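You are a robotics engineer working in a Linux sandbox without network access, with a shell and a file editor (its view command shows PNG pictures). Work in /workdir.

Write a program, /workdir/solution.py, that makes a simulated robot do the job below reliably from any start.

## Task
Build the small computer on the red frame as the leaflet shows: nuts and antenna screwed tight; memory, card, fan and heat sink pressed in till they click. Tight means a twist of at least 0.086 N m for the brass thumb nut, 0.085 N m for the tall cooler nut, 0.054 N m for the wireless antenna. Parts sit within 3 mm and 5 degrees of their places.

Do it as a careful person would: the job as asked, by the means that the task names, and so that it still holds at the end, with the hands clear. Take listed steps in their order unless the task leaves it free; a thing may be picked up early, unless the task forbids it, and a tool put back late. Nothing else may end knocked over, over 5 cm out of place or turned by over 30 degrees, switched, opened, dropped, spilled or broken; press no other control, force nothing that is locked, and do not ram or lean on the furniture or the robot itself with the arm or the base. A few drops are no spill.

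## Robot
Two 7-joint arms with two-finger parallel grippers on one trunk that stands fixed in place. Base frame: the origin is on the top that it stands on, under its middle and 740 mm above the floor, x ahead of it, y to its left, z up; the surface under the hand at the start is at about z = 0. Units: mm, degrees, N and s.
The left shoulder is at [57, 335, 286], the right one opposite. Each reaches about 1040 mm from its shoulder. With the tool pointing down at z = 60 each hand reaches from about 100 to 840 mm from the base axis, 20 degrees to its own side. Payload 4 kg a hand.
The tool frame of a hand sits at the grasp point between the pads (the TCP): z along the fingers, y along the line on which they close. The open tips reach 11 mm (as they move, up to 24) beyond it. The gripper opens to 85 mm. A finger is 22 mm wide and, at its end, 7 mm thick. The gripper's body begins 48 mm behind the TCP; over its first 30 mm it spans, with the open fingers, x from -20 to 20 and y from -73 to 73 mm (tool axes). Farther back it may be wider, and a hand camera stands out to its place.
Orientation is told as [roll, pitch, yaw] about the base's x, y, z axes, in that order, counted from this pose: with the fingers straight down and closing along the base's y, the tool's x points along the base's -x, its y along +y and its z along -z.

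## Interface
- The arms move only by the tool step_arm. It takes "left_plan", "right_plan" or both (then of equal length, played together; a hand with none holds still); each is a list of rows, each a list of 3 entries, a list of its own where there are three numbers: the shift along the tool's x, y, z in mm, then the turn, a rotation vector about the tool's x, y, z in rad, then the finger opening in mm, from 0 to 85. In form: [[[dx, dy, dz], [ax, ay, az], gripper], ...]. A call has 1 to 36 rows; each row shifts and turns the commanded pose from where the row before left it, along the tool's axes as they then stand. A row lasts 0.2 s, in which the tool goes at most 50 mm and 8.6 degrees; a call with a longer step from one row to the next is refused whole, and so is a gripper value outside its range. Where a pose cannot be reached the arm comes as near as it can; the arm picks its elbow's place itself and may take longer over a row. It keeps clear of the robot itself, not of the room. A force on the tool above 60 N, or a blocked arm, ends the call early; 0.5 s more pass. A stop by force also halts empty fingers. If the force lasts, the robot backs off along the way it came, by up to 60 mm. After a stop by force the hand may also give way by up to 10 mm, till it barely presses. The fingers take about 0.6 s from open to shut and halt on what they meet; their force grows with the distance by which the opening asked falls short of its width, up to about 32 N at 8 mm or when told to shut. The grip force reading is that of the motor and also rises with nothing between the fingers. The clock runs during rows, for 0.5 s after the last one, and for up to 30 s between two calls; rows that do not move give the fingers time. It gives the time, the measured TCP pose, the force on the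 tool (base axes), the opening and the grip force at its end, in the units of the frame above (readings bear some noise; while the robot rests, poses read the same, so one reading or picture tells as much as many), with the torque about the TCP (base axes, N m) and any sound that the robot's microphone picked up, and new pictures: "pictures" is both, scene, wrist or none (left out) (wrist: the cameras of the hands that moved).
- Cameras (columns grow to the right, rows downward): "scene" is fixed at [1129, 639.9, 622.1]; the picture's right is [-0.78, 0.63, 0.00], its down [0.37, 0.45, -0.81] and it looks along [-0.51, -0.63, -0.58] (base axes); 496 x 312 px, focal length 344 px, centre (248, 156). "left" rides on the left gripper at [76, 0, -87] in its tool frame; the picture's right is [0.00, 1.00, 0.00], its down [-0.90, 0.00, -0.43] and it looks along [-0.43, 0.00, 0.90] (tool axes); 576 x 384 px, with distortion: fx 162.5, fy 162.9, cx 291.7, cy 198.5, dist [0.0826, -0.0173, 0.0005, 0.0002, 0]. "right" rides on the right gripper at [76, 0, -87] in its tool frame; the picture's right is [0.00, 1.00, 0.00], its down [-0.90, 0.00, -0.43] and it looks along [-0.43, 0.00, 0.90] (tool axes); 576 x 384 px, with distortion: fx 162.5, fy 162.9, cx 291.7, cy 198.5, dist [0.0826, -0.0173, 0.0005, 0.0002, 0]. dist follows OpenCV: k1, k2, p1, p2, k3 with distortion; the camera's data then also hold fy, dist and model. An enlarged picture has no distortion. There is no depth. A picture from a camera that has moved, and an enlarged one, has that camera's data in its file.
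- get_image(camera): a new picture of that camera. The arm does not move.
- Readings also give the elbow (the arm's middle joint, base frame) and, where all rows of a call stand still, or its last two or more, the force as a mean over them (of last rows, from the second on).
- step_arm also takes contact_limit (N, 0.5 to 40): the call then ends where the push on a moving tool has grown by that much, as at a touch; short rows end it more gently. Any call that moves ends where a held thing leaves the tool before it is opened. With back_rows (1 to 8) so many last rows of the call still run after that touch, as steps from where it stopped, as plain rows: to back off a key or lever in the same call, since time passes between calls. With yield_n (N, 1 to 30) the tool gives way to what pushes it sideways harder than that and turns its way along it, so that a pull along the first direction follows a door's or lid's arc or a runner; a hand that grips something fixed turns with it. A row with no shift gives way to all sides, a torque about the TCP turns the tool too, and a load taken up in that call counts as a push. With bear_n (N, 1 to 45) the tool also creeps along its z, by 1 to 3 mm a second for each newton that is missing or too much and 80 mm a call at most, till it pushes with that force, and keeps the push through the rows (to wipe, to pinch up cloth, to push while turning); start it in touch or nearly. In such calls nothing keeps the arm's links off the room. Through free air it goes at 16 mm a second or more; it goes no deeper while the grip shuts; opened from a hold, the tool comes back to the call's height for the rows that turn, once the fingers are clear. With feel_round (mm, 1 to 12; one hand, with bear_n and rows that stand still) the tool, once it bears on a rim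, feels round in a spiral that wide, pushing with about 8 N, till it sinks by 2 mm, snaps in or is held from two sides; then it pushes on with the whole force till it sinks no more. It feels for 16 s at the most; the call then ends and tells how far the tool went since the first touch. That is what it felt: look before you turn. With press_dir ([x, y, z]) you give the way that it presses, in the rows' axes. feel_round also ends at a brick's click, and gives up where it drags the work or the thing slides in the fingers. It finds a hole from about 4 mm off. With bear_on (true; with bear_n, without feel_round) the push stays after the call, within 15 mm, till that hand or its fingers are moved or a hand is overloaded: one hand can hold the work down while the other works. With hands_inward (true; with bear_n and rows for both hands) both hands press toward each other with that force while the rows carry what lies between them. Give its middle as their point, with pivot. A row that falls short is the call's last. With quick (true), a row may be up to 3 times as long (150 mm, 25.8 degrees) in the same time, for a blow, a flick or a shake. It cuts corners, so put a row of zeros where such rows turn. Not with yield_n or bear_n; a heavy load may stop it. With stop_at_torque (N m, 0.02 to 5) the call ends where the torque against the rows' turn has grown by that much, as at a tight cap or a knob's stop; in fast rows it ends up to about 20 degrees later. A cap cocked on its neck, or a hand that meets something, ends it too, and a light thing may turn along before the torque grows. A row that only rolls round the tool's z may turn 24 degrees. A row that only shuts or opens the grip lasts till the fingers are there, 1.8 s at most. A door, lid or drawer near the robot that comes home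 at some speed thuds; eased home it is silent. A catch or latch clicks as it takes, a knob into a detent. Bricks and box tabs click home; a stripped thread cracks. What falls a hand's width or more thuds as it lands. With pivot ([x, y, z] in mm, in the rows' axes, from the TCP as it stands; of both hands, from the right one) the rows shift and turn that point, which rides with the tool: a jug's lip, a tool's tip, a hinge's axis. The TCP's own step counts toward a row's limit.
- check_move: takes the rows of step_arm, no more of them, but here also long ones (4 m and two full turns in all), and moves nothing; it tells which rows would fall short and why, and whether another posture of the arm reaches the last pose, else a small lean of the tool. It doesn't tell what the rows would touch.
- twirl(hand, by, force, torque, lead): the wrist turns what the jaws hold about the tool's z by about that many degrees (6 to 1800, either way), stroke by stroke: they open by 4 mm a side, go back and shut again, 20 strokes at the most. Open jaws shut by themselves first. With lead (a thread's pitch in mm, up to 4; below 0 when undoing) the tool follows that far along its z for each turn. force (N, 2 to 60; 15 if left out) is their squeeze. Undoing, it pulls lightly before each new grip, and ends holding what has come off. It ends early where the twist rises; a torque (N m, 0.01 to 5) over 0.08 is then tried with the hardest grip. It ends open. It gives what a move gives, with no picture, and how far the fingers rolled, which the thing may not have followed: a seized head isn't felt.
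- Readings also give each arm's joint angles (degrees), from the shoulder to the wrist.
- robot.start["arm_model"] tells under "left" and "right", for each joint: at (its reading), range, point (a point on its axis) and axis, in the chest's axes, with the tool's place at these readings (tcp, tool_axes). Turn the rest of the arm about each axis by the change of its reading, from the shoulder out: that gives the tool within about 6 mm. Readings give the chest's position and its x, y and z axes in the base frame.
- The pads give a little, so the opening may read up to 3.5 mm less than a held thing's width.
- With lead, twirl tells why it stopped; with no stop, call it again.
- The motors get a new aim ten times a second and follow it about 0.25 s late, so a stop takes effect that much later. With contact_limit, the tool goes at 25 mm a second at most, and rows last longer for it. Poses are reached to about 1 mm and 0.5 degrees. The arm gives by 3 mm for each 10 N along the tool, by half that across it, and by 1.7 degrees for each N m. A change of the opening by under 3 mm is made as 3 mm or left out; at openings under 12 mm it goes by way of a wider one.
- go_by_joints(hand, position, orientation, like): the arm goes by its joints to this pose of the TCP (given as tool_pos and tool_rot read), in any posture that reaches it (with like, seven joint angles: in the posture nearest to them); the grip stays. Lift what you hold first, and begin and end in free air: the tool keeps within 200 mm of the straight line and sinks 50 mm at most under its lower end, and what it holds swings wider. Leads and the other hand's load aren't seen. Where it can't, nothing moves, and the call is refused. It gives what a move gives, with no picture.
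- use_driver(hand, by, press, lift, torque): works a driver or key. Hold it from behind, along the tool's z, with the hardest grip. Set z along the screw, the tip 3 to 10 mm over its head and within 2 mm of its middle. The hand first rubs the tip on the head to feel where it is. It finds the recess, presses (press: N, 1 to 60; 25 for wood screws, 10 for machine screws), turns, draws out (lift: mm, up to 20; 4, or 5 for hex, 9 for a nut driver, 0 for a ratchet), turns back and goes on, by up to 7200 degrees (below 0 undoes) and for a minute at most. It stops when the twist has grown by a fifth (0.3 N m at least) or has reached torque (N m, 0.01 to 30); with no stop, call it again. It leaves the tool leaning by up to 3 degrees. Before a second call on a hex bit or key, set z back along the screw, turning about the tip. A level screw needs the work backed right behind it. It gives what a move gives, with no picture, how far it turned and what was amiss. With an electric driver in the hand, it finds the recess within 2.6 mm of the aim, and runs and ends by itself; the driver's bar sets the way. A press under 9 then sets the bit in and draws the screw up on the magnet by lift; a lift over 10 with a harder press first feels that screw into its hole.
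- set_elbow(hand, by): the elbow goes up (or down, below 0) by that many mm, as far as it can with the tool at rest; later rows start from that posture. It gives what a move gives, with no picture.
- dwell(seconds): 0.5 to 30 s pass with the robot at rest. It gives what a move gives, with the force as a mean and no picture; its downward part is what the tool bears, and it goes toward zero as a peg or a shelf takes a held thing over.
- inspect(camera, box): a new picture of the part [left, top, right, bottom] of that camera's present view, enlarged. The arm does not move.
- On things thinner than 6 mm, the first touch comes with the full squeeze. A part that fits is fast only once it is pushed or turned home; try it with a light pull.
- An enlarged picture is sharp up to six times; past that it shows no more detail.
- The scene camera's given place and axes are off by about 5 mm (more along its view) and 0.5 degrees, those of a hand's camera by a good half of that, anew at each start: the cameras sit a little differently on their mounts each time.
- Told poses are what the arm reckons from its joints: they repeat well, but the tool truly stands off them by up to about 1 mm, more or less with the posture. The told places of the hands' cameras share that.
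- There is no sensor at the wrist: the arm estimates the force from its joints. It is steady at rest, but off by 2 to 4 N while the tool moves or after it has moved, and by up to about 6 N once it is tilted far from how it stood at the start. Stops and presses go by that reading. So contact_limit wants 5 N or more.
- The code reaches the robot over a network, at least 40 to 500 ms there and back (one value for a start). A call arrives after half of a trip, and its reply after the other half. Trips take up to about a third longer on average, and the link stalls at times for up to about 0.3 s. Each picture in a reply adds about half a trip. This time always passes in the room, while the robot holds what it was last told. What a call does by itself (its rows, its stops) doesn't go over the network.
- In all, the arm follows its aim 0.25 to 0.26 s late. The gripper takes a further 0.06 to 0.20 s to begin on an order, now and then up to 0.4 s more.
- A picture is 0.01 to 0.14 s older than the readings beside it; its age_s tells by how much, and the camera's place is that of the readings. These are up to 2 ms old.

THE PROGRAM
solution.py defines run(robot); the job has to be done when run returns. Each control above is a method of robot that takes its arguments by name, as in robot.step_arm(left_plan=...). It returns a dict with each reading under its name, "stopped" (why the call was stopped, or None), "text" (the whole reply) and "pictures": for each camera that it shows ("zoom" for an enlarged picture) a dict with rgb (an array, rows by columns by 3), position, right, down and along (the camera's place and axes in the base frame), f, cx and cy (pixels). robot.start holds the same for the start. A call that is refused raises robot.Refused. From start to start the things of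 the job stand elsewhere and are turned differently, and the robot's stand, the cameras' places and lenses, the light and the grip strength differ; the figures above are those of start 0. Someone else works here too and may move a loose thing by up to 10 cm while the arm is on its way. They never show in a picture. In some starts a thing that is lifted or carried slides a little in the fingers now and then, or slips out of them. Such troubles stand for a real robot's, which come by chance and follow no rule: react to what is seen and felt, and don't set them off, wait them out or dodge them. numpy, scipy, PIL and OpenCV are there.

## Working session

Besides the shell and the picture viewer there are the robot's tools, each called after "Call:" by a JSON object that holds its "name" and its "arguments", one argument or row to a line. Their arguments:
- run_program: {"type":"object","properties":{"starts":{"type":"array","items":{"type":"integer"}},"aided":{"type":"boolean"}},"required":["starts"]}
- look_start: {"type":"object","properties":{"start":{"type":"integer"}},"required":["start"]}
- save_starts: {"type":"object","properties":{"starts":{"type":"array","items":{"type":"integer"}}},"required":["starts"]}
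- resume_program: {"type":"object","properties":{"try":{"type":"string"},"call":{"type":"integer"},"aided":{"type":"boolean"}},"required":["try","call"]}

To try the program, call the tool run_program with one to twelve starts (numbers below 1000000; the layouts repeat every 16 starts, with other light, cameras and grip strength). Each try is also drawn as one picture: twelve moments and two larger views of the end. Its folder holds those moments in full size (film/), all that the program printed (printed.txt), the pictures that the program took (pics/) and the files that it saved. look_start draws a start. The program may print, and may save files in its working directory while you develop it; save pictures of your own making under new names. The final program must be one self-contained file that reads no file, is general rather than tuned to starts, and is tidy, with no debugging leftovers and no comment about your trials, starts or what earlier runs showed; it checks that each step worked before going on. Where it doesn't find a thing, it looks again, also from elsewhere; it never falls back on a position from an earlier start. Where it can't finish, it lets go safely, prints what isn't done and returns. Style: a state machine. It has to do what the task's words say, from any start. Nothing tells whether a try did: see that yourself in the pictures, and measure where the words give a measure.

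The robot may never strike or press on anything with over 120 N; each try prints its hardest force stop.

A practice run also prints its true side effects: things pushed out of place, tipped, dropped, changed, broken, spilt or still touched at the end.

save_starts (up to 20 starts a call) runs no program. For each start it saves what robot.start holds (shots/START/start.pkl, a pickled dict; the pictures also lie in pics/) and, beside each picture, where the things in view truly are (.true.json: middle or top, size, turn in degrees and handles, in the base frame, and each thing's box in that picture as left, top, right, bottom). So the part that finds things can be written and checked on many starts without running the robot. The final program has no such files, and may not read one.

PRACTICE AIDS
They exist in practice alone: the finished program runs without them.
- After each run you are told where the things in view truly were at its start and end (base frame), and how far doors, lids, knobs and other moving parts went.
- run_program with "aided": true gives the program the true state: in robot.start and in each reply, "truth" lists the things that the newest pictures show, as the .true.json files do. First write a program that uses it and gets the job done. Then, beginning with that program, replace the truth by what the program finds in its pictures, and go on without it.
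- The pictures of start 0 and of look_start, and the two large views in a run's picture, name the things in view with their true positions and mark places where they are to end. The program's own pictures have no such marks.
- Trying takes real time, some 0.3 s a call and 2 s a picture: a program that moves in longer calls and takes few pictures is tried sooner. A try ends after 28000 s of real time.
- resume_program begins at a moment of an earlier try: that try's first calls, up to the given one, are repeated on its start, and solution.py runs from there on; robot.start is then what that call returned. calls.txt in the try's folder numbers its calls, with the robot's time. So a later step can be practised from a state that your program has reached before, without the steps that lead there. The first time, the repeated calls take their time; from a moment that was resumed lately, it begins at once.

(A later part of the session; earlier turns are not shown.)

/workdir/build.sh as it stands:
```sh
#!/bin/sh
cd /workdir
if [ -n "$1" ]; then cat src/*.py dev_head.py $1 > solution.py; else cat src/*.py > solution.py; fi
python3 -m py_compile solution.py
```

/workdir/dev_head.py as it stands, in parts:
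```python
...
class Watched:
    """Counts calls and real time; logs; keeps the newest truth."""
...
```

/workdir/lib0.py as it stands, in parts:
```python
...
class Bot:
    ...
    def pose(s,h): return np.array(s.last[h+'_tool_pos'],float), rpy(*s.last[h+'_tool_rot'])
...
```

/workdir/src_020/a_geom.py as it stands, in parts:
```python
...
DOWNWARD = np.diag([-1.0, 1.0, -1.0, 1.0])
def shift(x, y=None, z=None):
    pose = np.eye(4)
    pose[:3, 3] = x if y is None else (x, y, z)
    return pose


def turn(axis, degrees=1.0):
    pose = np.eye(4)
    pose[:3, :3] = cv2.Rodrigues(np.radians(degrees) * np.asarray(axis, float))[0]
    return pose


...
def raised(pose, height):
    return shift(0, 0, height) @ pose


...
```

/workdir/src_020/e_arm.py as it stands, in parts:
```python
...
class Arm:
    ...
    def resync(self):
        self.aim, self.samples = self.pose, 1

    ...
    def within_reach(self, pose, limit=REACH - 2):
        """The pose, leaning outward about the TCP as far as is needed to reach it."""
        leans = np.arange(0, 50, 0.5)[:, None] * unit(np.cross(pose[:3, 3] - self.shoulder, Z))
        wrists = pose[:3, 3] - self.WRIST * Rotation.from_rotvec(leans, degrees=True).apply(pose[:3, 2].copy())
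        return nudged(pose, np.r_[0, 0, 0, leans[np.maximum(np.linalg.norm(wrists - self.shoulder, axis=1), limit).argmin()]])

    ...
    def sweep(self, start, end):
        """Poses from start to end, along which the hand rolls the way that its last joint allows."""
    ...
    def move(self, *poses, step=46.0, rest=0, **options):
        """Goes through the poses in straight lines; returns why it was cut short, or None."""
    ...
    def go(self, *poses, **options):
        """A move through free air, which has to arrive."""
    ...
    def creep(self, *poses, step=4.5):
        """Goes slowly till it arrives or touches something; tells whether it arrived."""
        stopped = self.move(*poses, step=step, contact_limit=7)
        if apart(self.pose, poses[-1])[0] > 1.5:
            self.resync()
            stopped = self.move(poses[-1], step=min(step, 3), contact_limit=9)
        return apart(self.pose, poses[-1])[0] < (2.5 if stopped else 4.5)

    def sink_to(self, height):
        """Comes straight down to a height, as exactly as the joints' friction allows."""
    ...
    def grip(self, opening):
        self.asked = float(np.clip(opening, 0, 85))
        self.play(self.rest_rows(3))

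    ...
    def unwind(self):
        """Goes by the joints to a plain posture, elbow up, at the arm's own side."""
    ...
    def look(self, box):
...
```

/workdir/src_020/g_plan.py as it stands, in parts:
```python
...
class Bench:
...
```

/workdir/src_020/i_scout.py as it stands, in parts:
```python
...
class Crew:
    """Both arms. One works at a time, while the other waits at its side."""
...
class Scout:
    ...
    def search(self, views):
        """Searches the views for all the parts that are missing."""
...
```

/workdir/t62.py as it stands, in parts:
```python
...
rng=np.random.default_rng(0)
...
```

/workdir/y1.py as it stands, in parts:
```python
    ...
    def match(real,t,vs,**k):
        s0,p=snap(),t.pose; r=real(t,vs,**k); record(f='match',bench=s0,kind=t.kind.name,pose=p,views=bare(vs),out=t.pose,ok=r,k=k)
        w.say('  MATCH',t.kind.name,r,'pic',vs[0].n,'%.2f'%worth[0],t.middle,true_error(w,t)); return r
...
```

```bash
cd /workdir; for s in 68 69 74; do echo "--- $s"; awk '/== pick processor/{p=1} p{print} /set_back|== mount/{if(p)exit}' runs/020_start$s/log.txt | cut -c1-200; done
```

```text
--- 68
== pick processor t615 real 896
#217 t618 step_ l 5  [680.1, 369.1, 55.5] [-0.1, 0.1, 89.9] F [-1.9, -0.4, 0.1] w 42.8 J7 82.4 
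#218 t618 inspect left [233, 178, 346, 254]
  CONFIRM True pic 79 moved [-0.1 -0.1  0.   0.   0.   0. ] err [0.2 0.4] foot +0.4 yaw -0.0 tilt 0/0
#219 t620 step_ l 3  [680.0, 369.2, 55.6] [-0.1, 0.1, 89.9] F [-2.0, -0.4, 0.1] w 0.0 J7 82.4 
#220 t621 step_ l 1  [679.8, 369.1, 52.2] [-0.1, 0.1, 89.9] F [-2.2, -1.7, 0.3] w 0.0 J7 82.4 
#221 t623 step_ l 5 {'contact_limit': 7} [679.4, 370.0, 45.7] [-0.1, 0.1, 89.9] F [-2.0, -1.3, 3.9] w 0.0 J7 82.3 stopped in row 5 (left hand): the force on the tool changed by as much as was asked
#222 t624 step_ l 3 {'contact_limit': 9} [680.5, 369.9, 45.7] [-0.1, 0.1, 89.9] F [-3.1, -0.5, 3.2] w 0.0 J7 82.4 stopped in row 3 (left hand): the force on the tool changed by as much as was asked
#223 t626 step_ l 2  [679.4, 370.0, 55.1] [0.0, -0.4, 89.9] F [-1.8, -1.5, -0.2] w 0.0 J7 82.2 
#224 t627 step_ l 3  [679.4, 369.9, 54.7] [0.0, -0.4, 89.9] F [-1.7, -1.7, -0.2] w 43.5 J7 82.2 
#225 t628 step_ l 3 {'contact_limit': 7} [680.1, 369.8, 42.0] [0.1, -0.4, 89.9] F [-3.8, -0.9, 2.0] w 43.5 J7 82.0 
#226 t629 step_ l 2  [680.1, 369.9, 42.0] [0.0, -0.4, 89.9] F [-3.9, -0.8, 1.8] w 43.5 J7 82.0 
#227 t630 step_ l 2  [680.3, 370.0, 41.0] [0.0, -0.4, 89.9] F [-1.8, -0.4, 2.6] w 43.5 J7 82.0 
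#228 t632 step_ l 3  [680.4, 369.9, 41.2] [0.0, -0.4, 89.9] F [-1.0, -0.2, 2.4] w 34.8 J7 82.0 
#229 t632 inspect left [228, 183, 352, 265]
  FOLLOW pic 80 first  err [0.2 0.4] foot +0.4 yaw -0.0 tilt 0/0
#230 t634 step_ l 4 {'contact_limit': 22} [680.0, 370.4, 58.7] [0.0, -0.4, 89.9] F [-0.6, 1.8, -2.8] w 34.8 J7 82.3 
== carry processor t634 real 917
== line_up processor t634 real 917
#231 t635 step_ l 2  [680.1, 370.3, 109.9] [0.3, -0.1, 90.4] F [-0.3, -1.0, -0.9] w 34.8 J7 83.0 
#232 t640 step_ l 25  [561.7, -70.9, 87.7] [-0.2, -0.5, 89.9] F [-2.5, -0.9, 0.8] w 0.0 J7 42.4 stopped in row 25 (left hand): the held thing left the tool
== set_back processor t640 real 923 it slipped out of the fingers
--- 69
== pick processor t597 real 867
#221 t602 step_ l 13  [777.8, 370.0, 55.8] [0.1, 5.2, -179.9] F [0.9, 1.5, -3.3] w 43.1 J7 12.3 
#222 t602 inspect left [232, 179, 351, 258]
  CONFIRM True pic 81 moved [-0.   0.4  0.1  0.   0.   0.1] err [0.2 0.3] foot -0.5 yaw +0.2 tilt 0/0
#223 t604 step_ l 3  [777.9, 370.5, 56.2] [0.1, 5.2, -179.8] F [0.8, 1.4, -3.2] w 0.0 J7 12.3 
#224 t604 step_ l 1  [778.0, 370.5, 51.5] [0.1, 5.2, -179.8] F [1.0, -0.5, -2.1] w 0.0 J7 12.3 
#225 t606 step_ l 5 {'contact_limit': 7} [778.5, 370.5, 46.5] [-0.2, 4.8, -179.9] F [-0.4, 1.5, 0.0] w 0.0 J7 11.9 stopped in row 5 (left hand): the force on the tool changed by as much as was asked
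#226 t608 step_ l 3 {'contact_limit': 9} [778.3, 370.5, 46.5] [-0.2, 5.0, -179.9] F [-1.0, 1.3, 0.2] w 0.0 J7 12.0 stopped in row 3 (left hand): the force on the tool changed by as much as was asked
#227 t609 step_ l 2  [777.6, 370.1, 53.9] [0.1, 5.0, -179.5] F [0.6, 0.5, -0.3] w 0.0 J7 11.7 
#228 t610 step_ l 3  [777.2, 369.8, 55.0] [0.1, 5.0, -179.6] F [0.1, 0.1, -0.9] w 43.5 J7 11.8 
#229 t611 step_ l 3 {'contact_limit': 7} [777.8, 370.1, 43.4] [0.1, 5.0, -179.6] F [-0.4, -0.1, -1.1] w 43.5 J7 11.9 
#230 t612 step_ l 2  [777.7, 370.2, 42.4] [0.1, 5.0, -179.6] F [-0.4, 0.1, -0.5] w 43.5 J7 11.9 
#231 t613 step_ l 2  [777.4, 370.0, 41.5] [0.1, 5.0, -179.6] F [-0.5, -0.6, -0.5] w 43.5 J7 12.0 
#232 t615 step_ l 3  [777.4, 369.9, 41.6] [0.1, 5.0, -179.6] F [-0.1, -0.6, 0.0] w 35.1 J7 11.9 
#233 t615 inspect left [226, 183, 356, 270]
  FOLLOW pic 82 first  err [0.2 0.3] foot -0.5 yaw +0.2 tilt 0/0
#234 t616 step_ l 4 {'contact_limit': 22} [777.7, 369.8, 60.2] [0.1, 5.1, -179.6] F [-0.2, -1.2, -2.8] w 35.1 J7 11.6 
== carry processor t616 real 886
== put_down processor t616 real 886
#235 t617 step_ l 2  [777.6, 370.1, 110.6] [0.0, 5.0, -179.5] F [0.5, -0.8, -2.5] w 35.1 J7 10.3 
#236 t621 step_ l 14  [617.7, 280.2, 45.0] [0.0, 5.1, 179.9] F [1.4, 0.5, -2.8] w 35.1 J7 13.1 
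#237 t621 inspect left [226, 183, 356, 270]
  FOLLOW pic 83 slid 0.1 0.4  err [0.5 0.5] foot -1.0 yaw -0.2 tilt 0/0
#238 t623 step_ l 4 {'contact_limit': 7} [618.6, 280.4, 31.7] [0.1, 5.0, 179.9] F [1.2, 0.3, -2.2] w 35.1 J7 13.5 stopped in row 4 (left hand): the force on the tool changed by as much as was asked
#239 t624 step_ l 2 {'contact_limit': 9} [618.7, 280.2, 31.7] [0.0, 4.8, 179.9] F [-1.0, 1.7, 4.3] w 35.1 J7 13.3 
== let_go processor t624 real 895
  HEIGHT -23.1 rest 0.0 []
#240 t626 step_ l 3  [618.4, 280.2, 31.7] [0.0, 4.8, 179.9] F [1.7, 0.4, -3.0] w 44.1 J7 13.3 
#241 t627 step_ l 2  [617.9, 279.1, 42.5] [-0.3, 4.4, 179.9] F [-0.1, -0.6, -3.0] w 44.1 J7 12.4 
#242 t628 step_ l 3  [618.9, 280.6, 45.9] [0.4, 4.6, 179.9] F [-0.5, -0.6, -3.0] w 44.1 J7 13.1 
== locate processor t628 real 898
#243 t629 step_ l 4  [611.1, 281.6, 78.5] [0.0, 0.0, 174.8] F [-0.7, 0.0, -1.2] w 84.7 J7 14.7 
#244 t629 inspect left [222, 146, 358, 237]
#245 t633 step_ l 16  [620.0, 290.5, 104.1] [0.0, 0.1, 94.7] F [-0.7, -0.1, -1.4] w 84.7 J7 83.7 
#246 t633 inspect left [232, 143, 352, 223]
  MATCH processor True pic 84 0.97 [621.1 280.1   9.6] err [0.1 0.1] foot +0.6 yaw -0.1 tilt 0/0
== pick processor t633 real 903
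#247 t636 step_ l 6  [620.0, 282.1, 46.3] [0.1, 4.9, 89.9] F [0.6, 0.9, -1.3] w 42.8 J7 91.1 
#248 t636 inspect left [231, 179, 350, 258]
  CONFIRM True pic 86 moved [-0.1 -0.6 -0.2 -0.1 -0.   0. ] err [ 0.  -0.5] foot +0.3 yaw -0.1 tilt 0/0
#249 t638 step_ l 3  [620.5, 282.5, 47.1] [0.0, 4.9, 89.9] F [-0.4, -1.5, 0.1] w 0.0 J7 91.2 
#250 t638 step_ l 1  [621.1, 281.1, 42.1] [0.1, 4.9, 89.9] F [-0.6, -1.1, -0.1] w 0.0 J7 91.1 
#251 t640 step_ l 5 {'contact_limit': 7} [621.3, 281.8, 36.7] [0.0, 4.9, 89.9] F [0.2, -1.4, -0.2] w 0.0 J7 91.1 stopped in row 5 (left hand): the force on the tool changed by as much as was asked
#252 t641 step_ l 3 {'contact_limit': 9} [621.3, 281.9, 36.8] [-0.1, 5.6, 89.9] F [-0.4, 0.0, -1.1] w 0.0 J7 91.7 stopped in row 3 (left hand): the force on the tool changed by as much as was asked
#253 t642 step_ l 2  [620.7, 282.1, 45.8] [0.1, 4.9, 89.9] F [-0.8, -0.1, -3.3] w 0.0 J7 90.9 
#254 t644 step_ l 3  [620.6, 282.1, 45.7] [0.1, 4.9, 89.9] F [-0.6, -0.1, -3.2] w 43.5 J7 90.9 
#255 t645 step_ l 3 {'contact_limit': 7} [620.6, 281.5, 33.4] [0.1, 4.9, 89.9] F [-0.5, 0.7, -0.4] w 43.5 J7 90.9 
#256 t646 step_ l 2  [621.1, 281.7, 32.2] [0.1, 4.9, 89.9] F [-0.6, 0.4, -0.8] w 43.5 J7 90.9 
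#257 t647 step_ l 3  [620.7, 281.7, 33.0] [0.2, 4.9, 89.9] F [-1.4, 1.0, 1.0] w 34.8 J7 90.8 
#258 t647 inspect left [226, 183, 356, 270]
  FOLLOW pic 87 first  err [ 0.  -0.5] foot +0.3 yaw -0.1 tilt 0/1
#259 t649 step_ l 4 {'contact_limit': 22} [620.6, 281.7, 49.9] [0.1, 4.9, 89.9] F [-0.8, -1.5, -2.4] w 34.8 J7 90.6 
== carry processor t649 real 920
== line_up processor t649 real 920
#260 t650 step_ l 3  [620.2, 281.3, 130.7] [0.1, 4.9, 89.9] F [-0.6, 0.2, -3.6] w 34.8 J7 89.3 
#261 t654 step_ l 20  [661.5, -67.7, 87.7] [-0.2, 4.7, 90.0] F [0.1, 0.0, -0.3] w 0.0 J7 58.7 stopped in row 20 (left hand): the held thing left the tool
== set_back processor t654 real 924 it slipped out of the fingers
--- 74
== pick processor t677 real 997
#221 t681 step_ l 5  [679.5, 319.1, 54.6] [0.2, 0.1, 89.9] F [0.0, -0.1, 0.6] w 43.1 J7 96.0 
#222 t681 inspect left [234, 180, 344, 254]
  CONFIRM True pic 81 moved [ 0.1 -0.  -0.  -0.1 -0.  -0. ] err [ 0.2 -0.5] foot -0.2 yaw -0.2 tilt 0/0
#223 t683 step_ l 3  [679.6, 319.0, 55.4] [0.1, 0.1, 89.9] F [-0.1, 0.0, 0.5] w 0.0 J7 96.0 
#224 t684 step_ l 1  [680.4, 320.2, 52.2] [0.1, 0.1, 89.9] F [0.1, -0.1, -0.1] w 0.0 J7 96.1 
#225 t686 step_ l 5 {'contact_limit': 7} [680.4, 319.3, 45.9] [0.2, 0.1, 89.9] F [-1.0, 1.1, 1.4] w 0.0 J7 96.0 stopped in row 5 (left hand): the force on the tool changed by as much as was asked
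#226 t688 step_ l 3 {'contact_limit': 9} [680.4, 319.4, 45.9] [0.0, 0.1, 89.9] F [-0.2, 1.5, 1.1] w 0.0 J7 95.9 stopped in row 3 (left hand): the force on the tool changed by as much as was asked
#227 t689 step_ l 2  [679.9, 319.4, 54.1] [-0.1, 0.1, 89.9] F [0.1, 0.5, -1.9] w 0.0 J7 95.8 
#228 t691 step_ l 3  [679.9, 319.3, 54.1] [0.0, 0.1, 89.9] F [0.2, 0.5, -1.9] w 42.9 J7 95.8 
#229 t692 step_ l 3 {'contact_limit': 7} [680.0, 319.8, 43.4] [0.0, 0.1, 89.9] F [0.0, 0.0, 0.3] w 42.9 J7 95.9 
#230 t693 step_ l 2  [679.6, 319.7, 41.2] [0.0, 0.1, 89.9] F [0.9, -0.7, 0.9] w 42.9 J7 95.9 
#231 t695 step_ l 3  [679.8, 319.7, 41.5] [-0.1, 0.1, 89.9] F [0.5, -0.4, 0.7] w 34.8 J7 95.9 
#232 t695 inspect left [230, 185, 349, 264]
  FOLLOW pic 82 first  err [ 0.2 -0.5] foot -0.2 yaw -0.2 tilt 0/0
#233 t697 step_ l 4 {'contact_limit': 22} [679.6, 319.5, 59.0] [-0.1, 0.1, 89.9] F [-0.3, 1.1, -2.7] w 34.8 J7 95.6 
== carry processor t697 real 1017
== line_up processor t697 real 1017
#234 t698 step_ l 2  [679.4, 320.0, 109.3] [0.0, 0.1, 89.9] F [-0.6, 0.7, -2.7] w 34.8 J7 94.9 
#235 t701 step_ l 25  [625.1, 124.6, 109.5] [-0.1, 0.0, 88.9] F [-1.1, 1.8, 1.0] w 0.0 J7 77.5 stopped in row 11 (left hand): the held thing left the tool
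== set_back processor t701 real 1021 it slipped out of the fingers
```

```bash
cd /workdir && python3 - <<'EOF'
import re,glob
for f in sorted(glob.glob('/workdir/runs/020_start*/log.txt')):
    L=open(f).read().split('\n'); kind=None; out=[]; cpu=[]; t=0; last=''
    for l in L:
        m=re.match(r'== (\w+) (.*) t(\d+) real',l)
        if m: kind=m[2]; st=m[1]
        m=re.match(r'#\d+ t(\d+)',l)
        if m: t=int(m[1]); 
        if l.startswith('#') and ' w ' in l: last=l
        m=re.search(r'FOLLOW pic (\d+) slid ([\d.]+) ([\d.]+)',l)
        if m and (float(m[2])>1.5) : out.append('%s %s/%s'%(kind.split()[-1][:5],m[2],m[3]))
        if 'left the tool' in l: out.append('DROP '+kind.split()[-1][:5]+' '+re.search(r'step_ . (\d+)',l)[1]+':'+re.search(r'row (\d+)',l)[1])
        if kind=='processor':
            if 'FOLLOW' in l: cpu.append('t%d '%t+(re.search(r'z?\[[-\d. ,]+, ([\d.]+)\]',last)[1]+' first' if 'first' in l else m[2])+' '+re.search(r'foot \S+',l)[0][5:])
            if 'left the tool' in l: cpu.append('t%d DROP'%t)
            if l.startswith('== let_go'): cpu.append('t%d letgo'%t)
    print(f[-10:-8],out); print('     ',' | '.join(cpu))
EOF
for s in 67 73 78; do echo "--- $s"; awk '/== pick processor/{p=1} p{print} /set_back|== mount/{if(p)exit}' runs/020_start$s/log.txt | cut -c1-170 | tail -9; done
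```

```text
65 ['sink 8.8/20.0']
      t700 40.7 first +0.3 | t708 0.2 +0.4 | t711 0.6 -0.1 | t716 letgo
67 ['mothe 6.0/0.1', 'nut 3.1/0.7', 'DROP proce 25:15', 'DROP suppl 20:11']
      t728 42.2 first -0.4 | t735 DROP
68 ['DROP proce 25:25']
      t632 41.2 first +0.4 | t640 DROP | t675 57.1 first +0.1 | t681 0.0 -0.1 | t685 letgo | t709 31.9 first -0.2 | t716 0.1 -0.3 | t719 0.1 -0.7 | t724 letgo
69 ['DROP proce 20:20']
      t615 41.6 first -0.5 | t621 0.1 -1.0 | t624 letgo | t647 33.0 first +0.3 | t654 DROP | t689 57.2 first +0.5 | t696 0.1 +0.8 | t699 letgo | t722 31.4 first -0.1 | t728 0.2 +0.7 | t730 0.1 +0.1 | t735 letgo
71 []
      t616 41.6 first -0.1 | t625 0.1 -0.0 | t627 0.1 +0.1 | t633 letgo
72 ['nut 3.9/11.4', 'anten 2.6/5.2', 'anten 2.3/5.0', 'anten 6.8/17.1', 'anten 7.4/17.9', 'DROP suppl 4:4']
      t932 42.6 first -0.3 | t942 0.1 -0.7 | t946 letgo | t975 27.0 first +0.6 | t985 0.4 +0.7 | t988 0.3 +0.1 | t994 letgo
73 ['DROP proce 4:4', 'proce 2.9/6.3']
      t644 41.3 first +0.2 | t646 DROP | t674 42.1 first +0.5 | t682 2.9 +2.6 | t685 0.2 +2.6 | t688 0.4 +2.2 | t700 letgo
74 ['DROP mothe 15:15', 'DROP proce 25:11', 'modul 7.3/0.4']
      t695 41.5 first -0.2 | t701 DROP
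75 []
      t609 42.6 first -0.0 | t619 0.1 -0.4 | t622 letgo | t654 31.2 first -0.2 | t660 0.6 -0.5 | t663 0.2 +0.4 | t668 letgo
76 []
      t629 41.5 first +0.1 | t637 0.0 +1.0 | t640 0.2 +0.5 | t645 letgo
77 ['DROP nut 4:4']
      t580 42.2 first +0.1 | t586 0.0 +0.3 | t590 letgo | t654 32.5 first -0.3 | t660 0.0 -0.3 | t663 letgo | t694 33.3 first -0.2 | t702 0.1 -0.1 | t704 0.0 -0.2 | t709 letgo
78 ['DROP proce 3:3']
      t600 42.6 first +0.5 | t606 0.1 -0.2 | t609 letgo | t643 33.1 first -0.0 | t646 DROP | t685 31.7 first +0.1 | t689 0.1 +0.1 | t693 letgo | t718 32.2 first +0.1 | t726 0.1 +0.4 | t728 0.2 +0.4 | t733 letgo
--- 67
#254 t728 step_ l 3  [780.5, 372.5, 42.2] [-0.2, 5.3, 89.9] F [1.9, -0.3, 0.1] w 34.6 J7 98.5 
#255 t728 inspect left [228, 182, 352, 265]
  FOLLOW pic 89 first  err [0.3 0. ] foot -0.4 yaw +0.1 tilt 0/0
#256 t730 step_ l 4 {'contact_limit': 22} [779.8, 372.1, 59.6] [-0.2, 5.3, 89.9] F [1.3, 0.0, -1.0] w 34.6 J7 98.1 
== carry processor t730 real 1088
== line_up processor t730 real 1089
#257 t731 step_ l 2  [780.1, 371.6, 109.5] [-2.1, 5.1, 89.7] F [2.3, 0.3, 0.4] w 34.6 J7 98.2 
#258 t735 step_ l 25  [705.8, 101.0, 110.2] [-0.9, 5.2, 90.5] F [0.1, -0.5, 0.7] w 0.0 J7 78.2 stopped in row 15 (left hand): the held thing left the tool
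== set_back processor t735 real 1093 it slipped out of the fingers
--- 73
#240 t640 step_ l 2  [729.9, 321.9, 41.2] [0.2, 5.2, 90.2] F [-0.1, 0.3, 1.5] w 43.0 J7 86.6 
#241 t641 step_ l 3  [730.0, 321.8, 44.2] [0.2, 5.2, 90.2] F [-0.2, 1.6, 0.2] w 43.0 J7 86.6 
#242 t642 step_ l 2  [730.1, 322.0, 43.2] [0.2, 5.2, 90.2] F [0.0, 1.5, -0.2] w 43.0 J7 86.6 
#243 t643 step_ l 2  [730.0, 321.8, 41.0] [0.2, 5.2, 90.2] F [0.5, 1.6, 1.0] w 43.0 J7 86.6 
#244 t644 step_ l 3  [730.1, 321.8, 41.3] [0.2, 5.2, 90.2] F [0.7, 1.6, 1.2] w 34.6 J7 86.6 
#245 t644 inspect left [224, 179, 354, 266]
  FOLLOW pic 86 first  err [-0.4 -0.5] foot +0.2 yaw +0.1 tilt 0/1
#246 t646 step_ l 4 {'contact_limit': 22} [730.3, 321.8, 59.6] [0.1, 5.2, 90.2] F [-1.0, 0.2, 1.8] w 0.0 J7 86.6 stopped in row 4 (left hand): the held thing left the too
== set_back processor t646 real 920 it slipped out of the fingers
--- 78
#240 t641 step_ l 2  [620.3, 294.9, 32.3] [0.0, 4.9, 90.2] F [0.1, 0.5, 1.6] w 43.3 J7 95.8 
#241 t643 step_ l 3  [620.6, 294.8, 33.1] [0.1, 4.9, 90.2] F [0.0, 0.5, 3.5] w 34.9 J7 95.7 
#242 t643 inspect left [227, 183, 353, 267]
  FOLLOW pic 84 first  err [-0.2 -0.3] foot -0.0 yaw -0.2 tilt 0/1
#243 t644 step_ l 4 {'contact_limit': 22} [620.3, 294.7, 50.0] [0.0, 4.9, 90.2] F [0.2, -0.2, -0.9] w 34.9 J7 95.3 
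== carry processor t644 real 926
== line_up processor t644 real 926
#244 t646 step_ l 3  [620.0, 294.6, 127.8] [-0.1, 4.9, 90.2] F [0.7, -0.1, 0.3] w 0.0 J7 93.5 stopped in row 3 (left hand): the held thing left the tool
== set_back processor t646 real 928 it slipped out of the fingers
```

```bash
cd /workdir && cat t52.py; ls runs/020_start68/pics | head -4; ls runs/020_start68; python3 t52.py 020 68:80 69:87 73:86 73:90
```

```text
from dq import *
ims=[]
for a in sys.argv[2:]:
    s,n,*box=a.split(':'); run=f'{sys.argv[1]}_start{s}'; im=np.array(Image.open(zooms(run)[int(n)]).convert('RGB'))
    x0,y0,w=map(int,box) if box else (0,0,im.shape[1]); im=im[y0:y0+w*2//3,x0:x0+w]
    ims.append(np.uint8(255*(cv2.resize(im,(780,520),interpolation=cv2.INTER_CUBIC)/255)**.7))
sheet(ims,2)
000_left.json
000_left.png
000_right.json
000_right.png
D.pkl
calls.txt
film
film.png
log.txt
pics
printed.txt
solution.py
```

View /workdir/v/a.png

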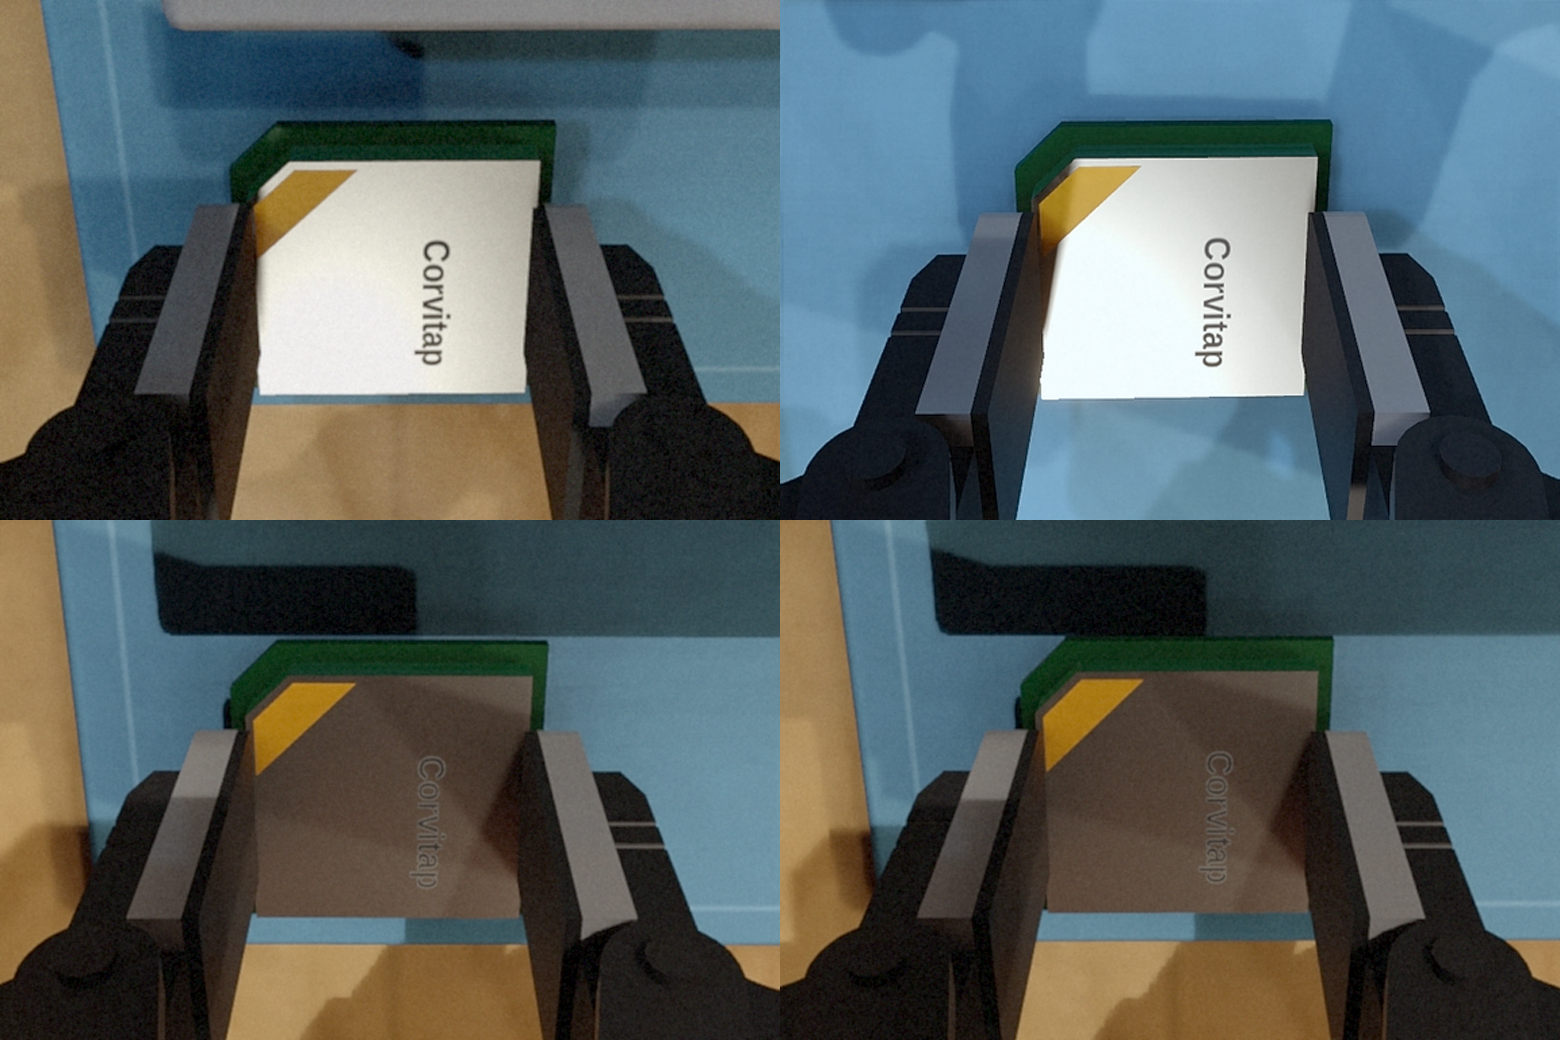

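```bash
cd /workdir && cat > x61.py <<'EOF'

START=int(os.getcwd().split('start')[-1]) if 'start' in os.getcwd() else 0
def run(robot):
    w=Watched(robot,500,13); b=Bench(); c=Crew(w,b); a=c.arms[0]
    off={2:(-50,-50),6:(-50,-50),9:(-50,-50),4:(-100,0),7:(-100,0),10:(-100,-50),12:(-150,50),15:(-100,0)}[START%16]
    def down(x,y,z,yaw=90): return a.within_reach(shift(x,y,z)@turn(Z,yaw)@DOWNWARD,731)
    def where():
        a.look([220,150,360,250]); t=[t for t in w.truth if 'processor' in t['name']][0]; return np.array(t['centre']),t['tilt'],t['yaw']
    conds=[(3.5,0),(7.5,0),(3.5,33),(9.5,0),(4.1,0),(7,38),(5.6,0)]; out=[]
    try:
        a.unwind(); x,y=780+off[0],370+off[1]
        a.go(0,*a.sweep(a.aim,down(x,y,130)),down(x,y,62),rest=2); p,_,_=where(); x,y=p[:2]; a.go(down(*p[:2],54),rest=2)
        a.creep(down(x,y,38),step=3); z0=a.pose[2,3]; a.move(raised(a.pose,14))
        for k in range(9):
            depth,asked=conds[(k+START)%7]
            a.grip(48); p,tilt,yaw=where()
            if tilt>2 or p[2]<17 or np.abs(p[:2]-(x,y)).max()>14: out.append(f'lost {p} {tilt}'); break
            if depth>6 and np.abs(p[:2]-(x,y)).max()>4: depth=3.5
            g=down(*p[:2],z0-1.2-depth,yaw); a.go(raised(g,16),rest=1); a.creep(raised(g,1.5)); a.sink_to(g[2,3]); z1=a.pose[2,3]
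            a.grip(asked); w2=a.opening; a.resync(); h=down(x,y,g[2,3]+14); t0=a.time
            s=a.move(h,step=5); rng=np.random.default_rng(k)
            for _ in range(3):
                if s or a.opening<w2-1: break
                s=a.move(*[shift(rng.uniform(-1,1,3)*(3,5,4))@h for _ in range(35)],h)
            held=a.opening>w2-1; m=re.search(r'in row (\d+)',a.said)
            out.append('d%.1f/%d w%.1f %s'%(depth+g[2,3]-z1,asked,w2,'ok' if held else 'DROP %.0fs'%(a.time-t0)))
            a.creep(down(x,y,g[2,3]+.5 if held else 58)); a.grip(48); a.go(down(x,y,60))
    except Watchdog: out.append('WATCHDOG')
    except Exception: out.append(traceback.format_exc()[-200:])
    print(' | '.join(out))
EOF
./build.sh x61.py
```

```text
(no output)
```

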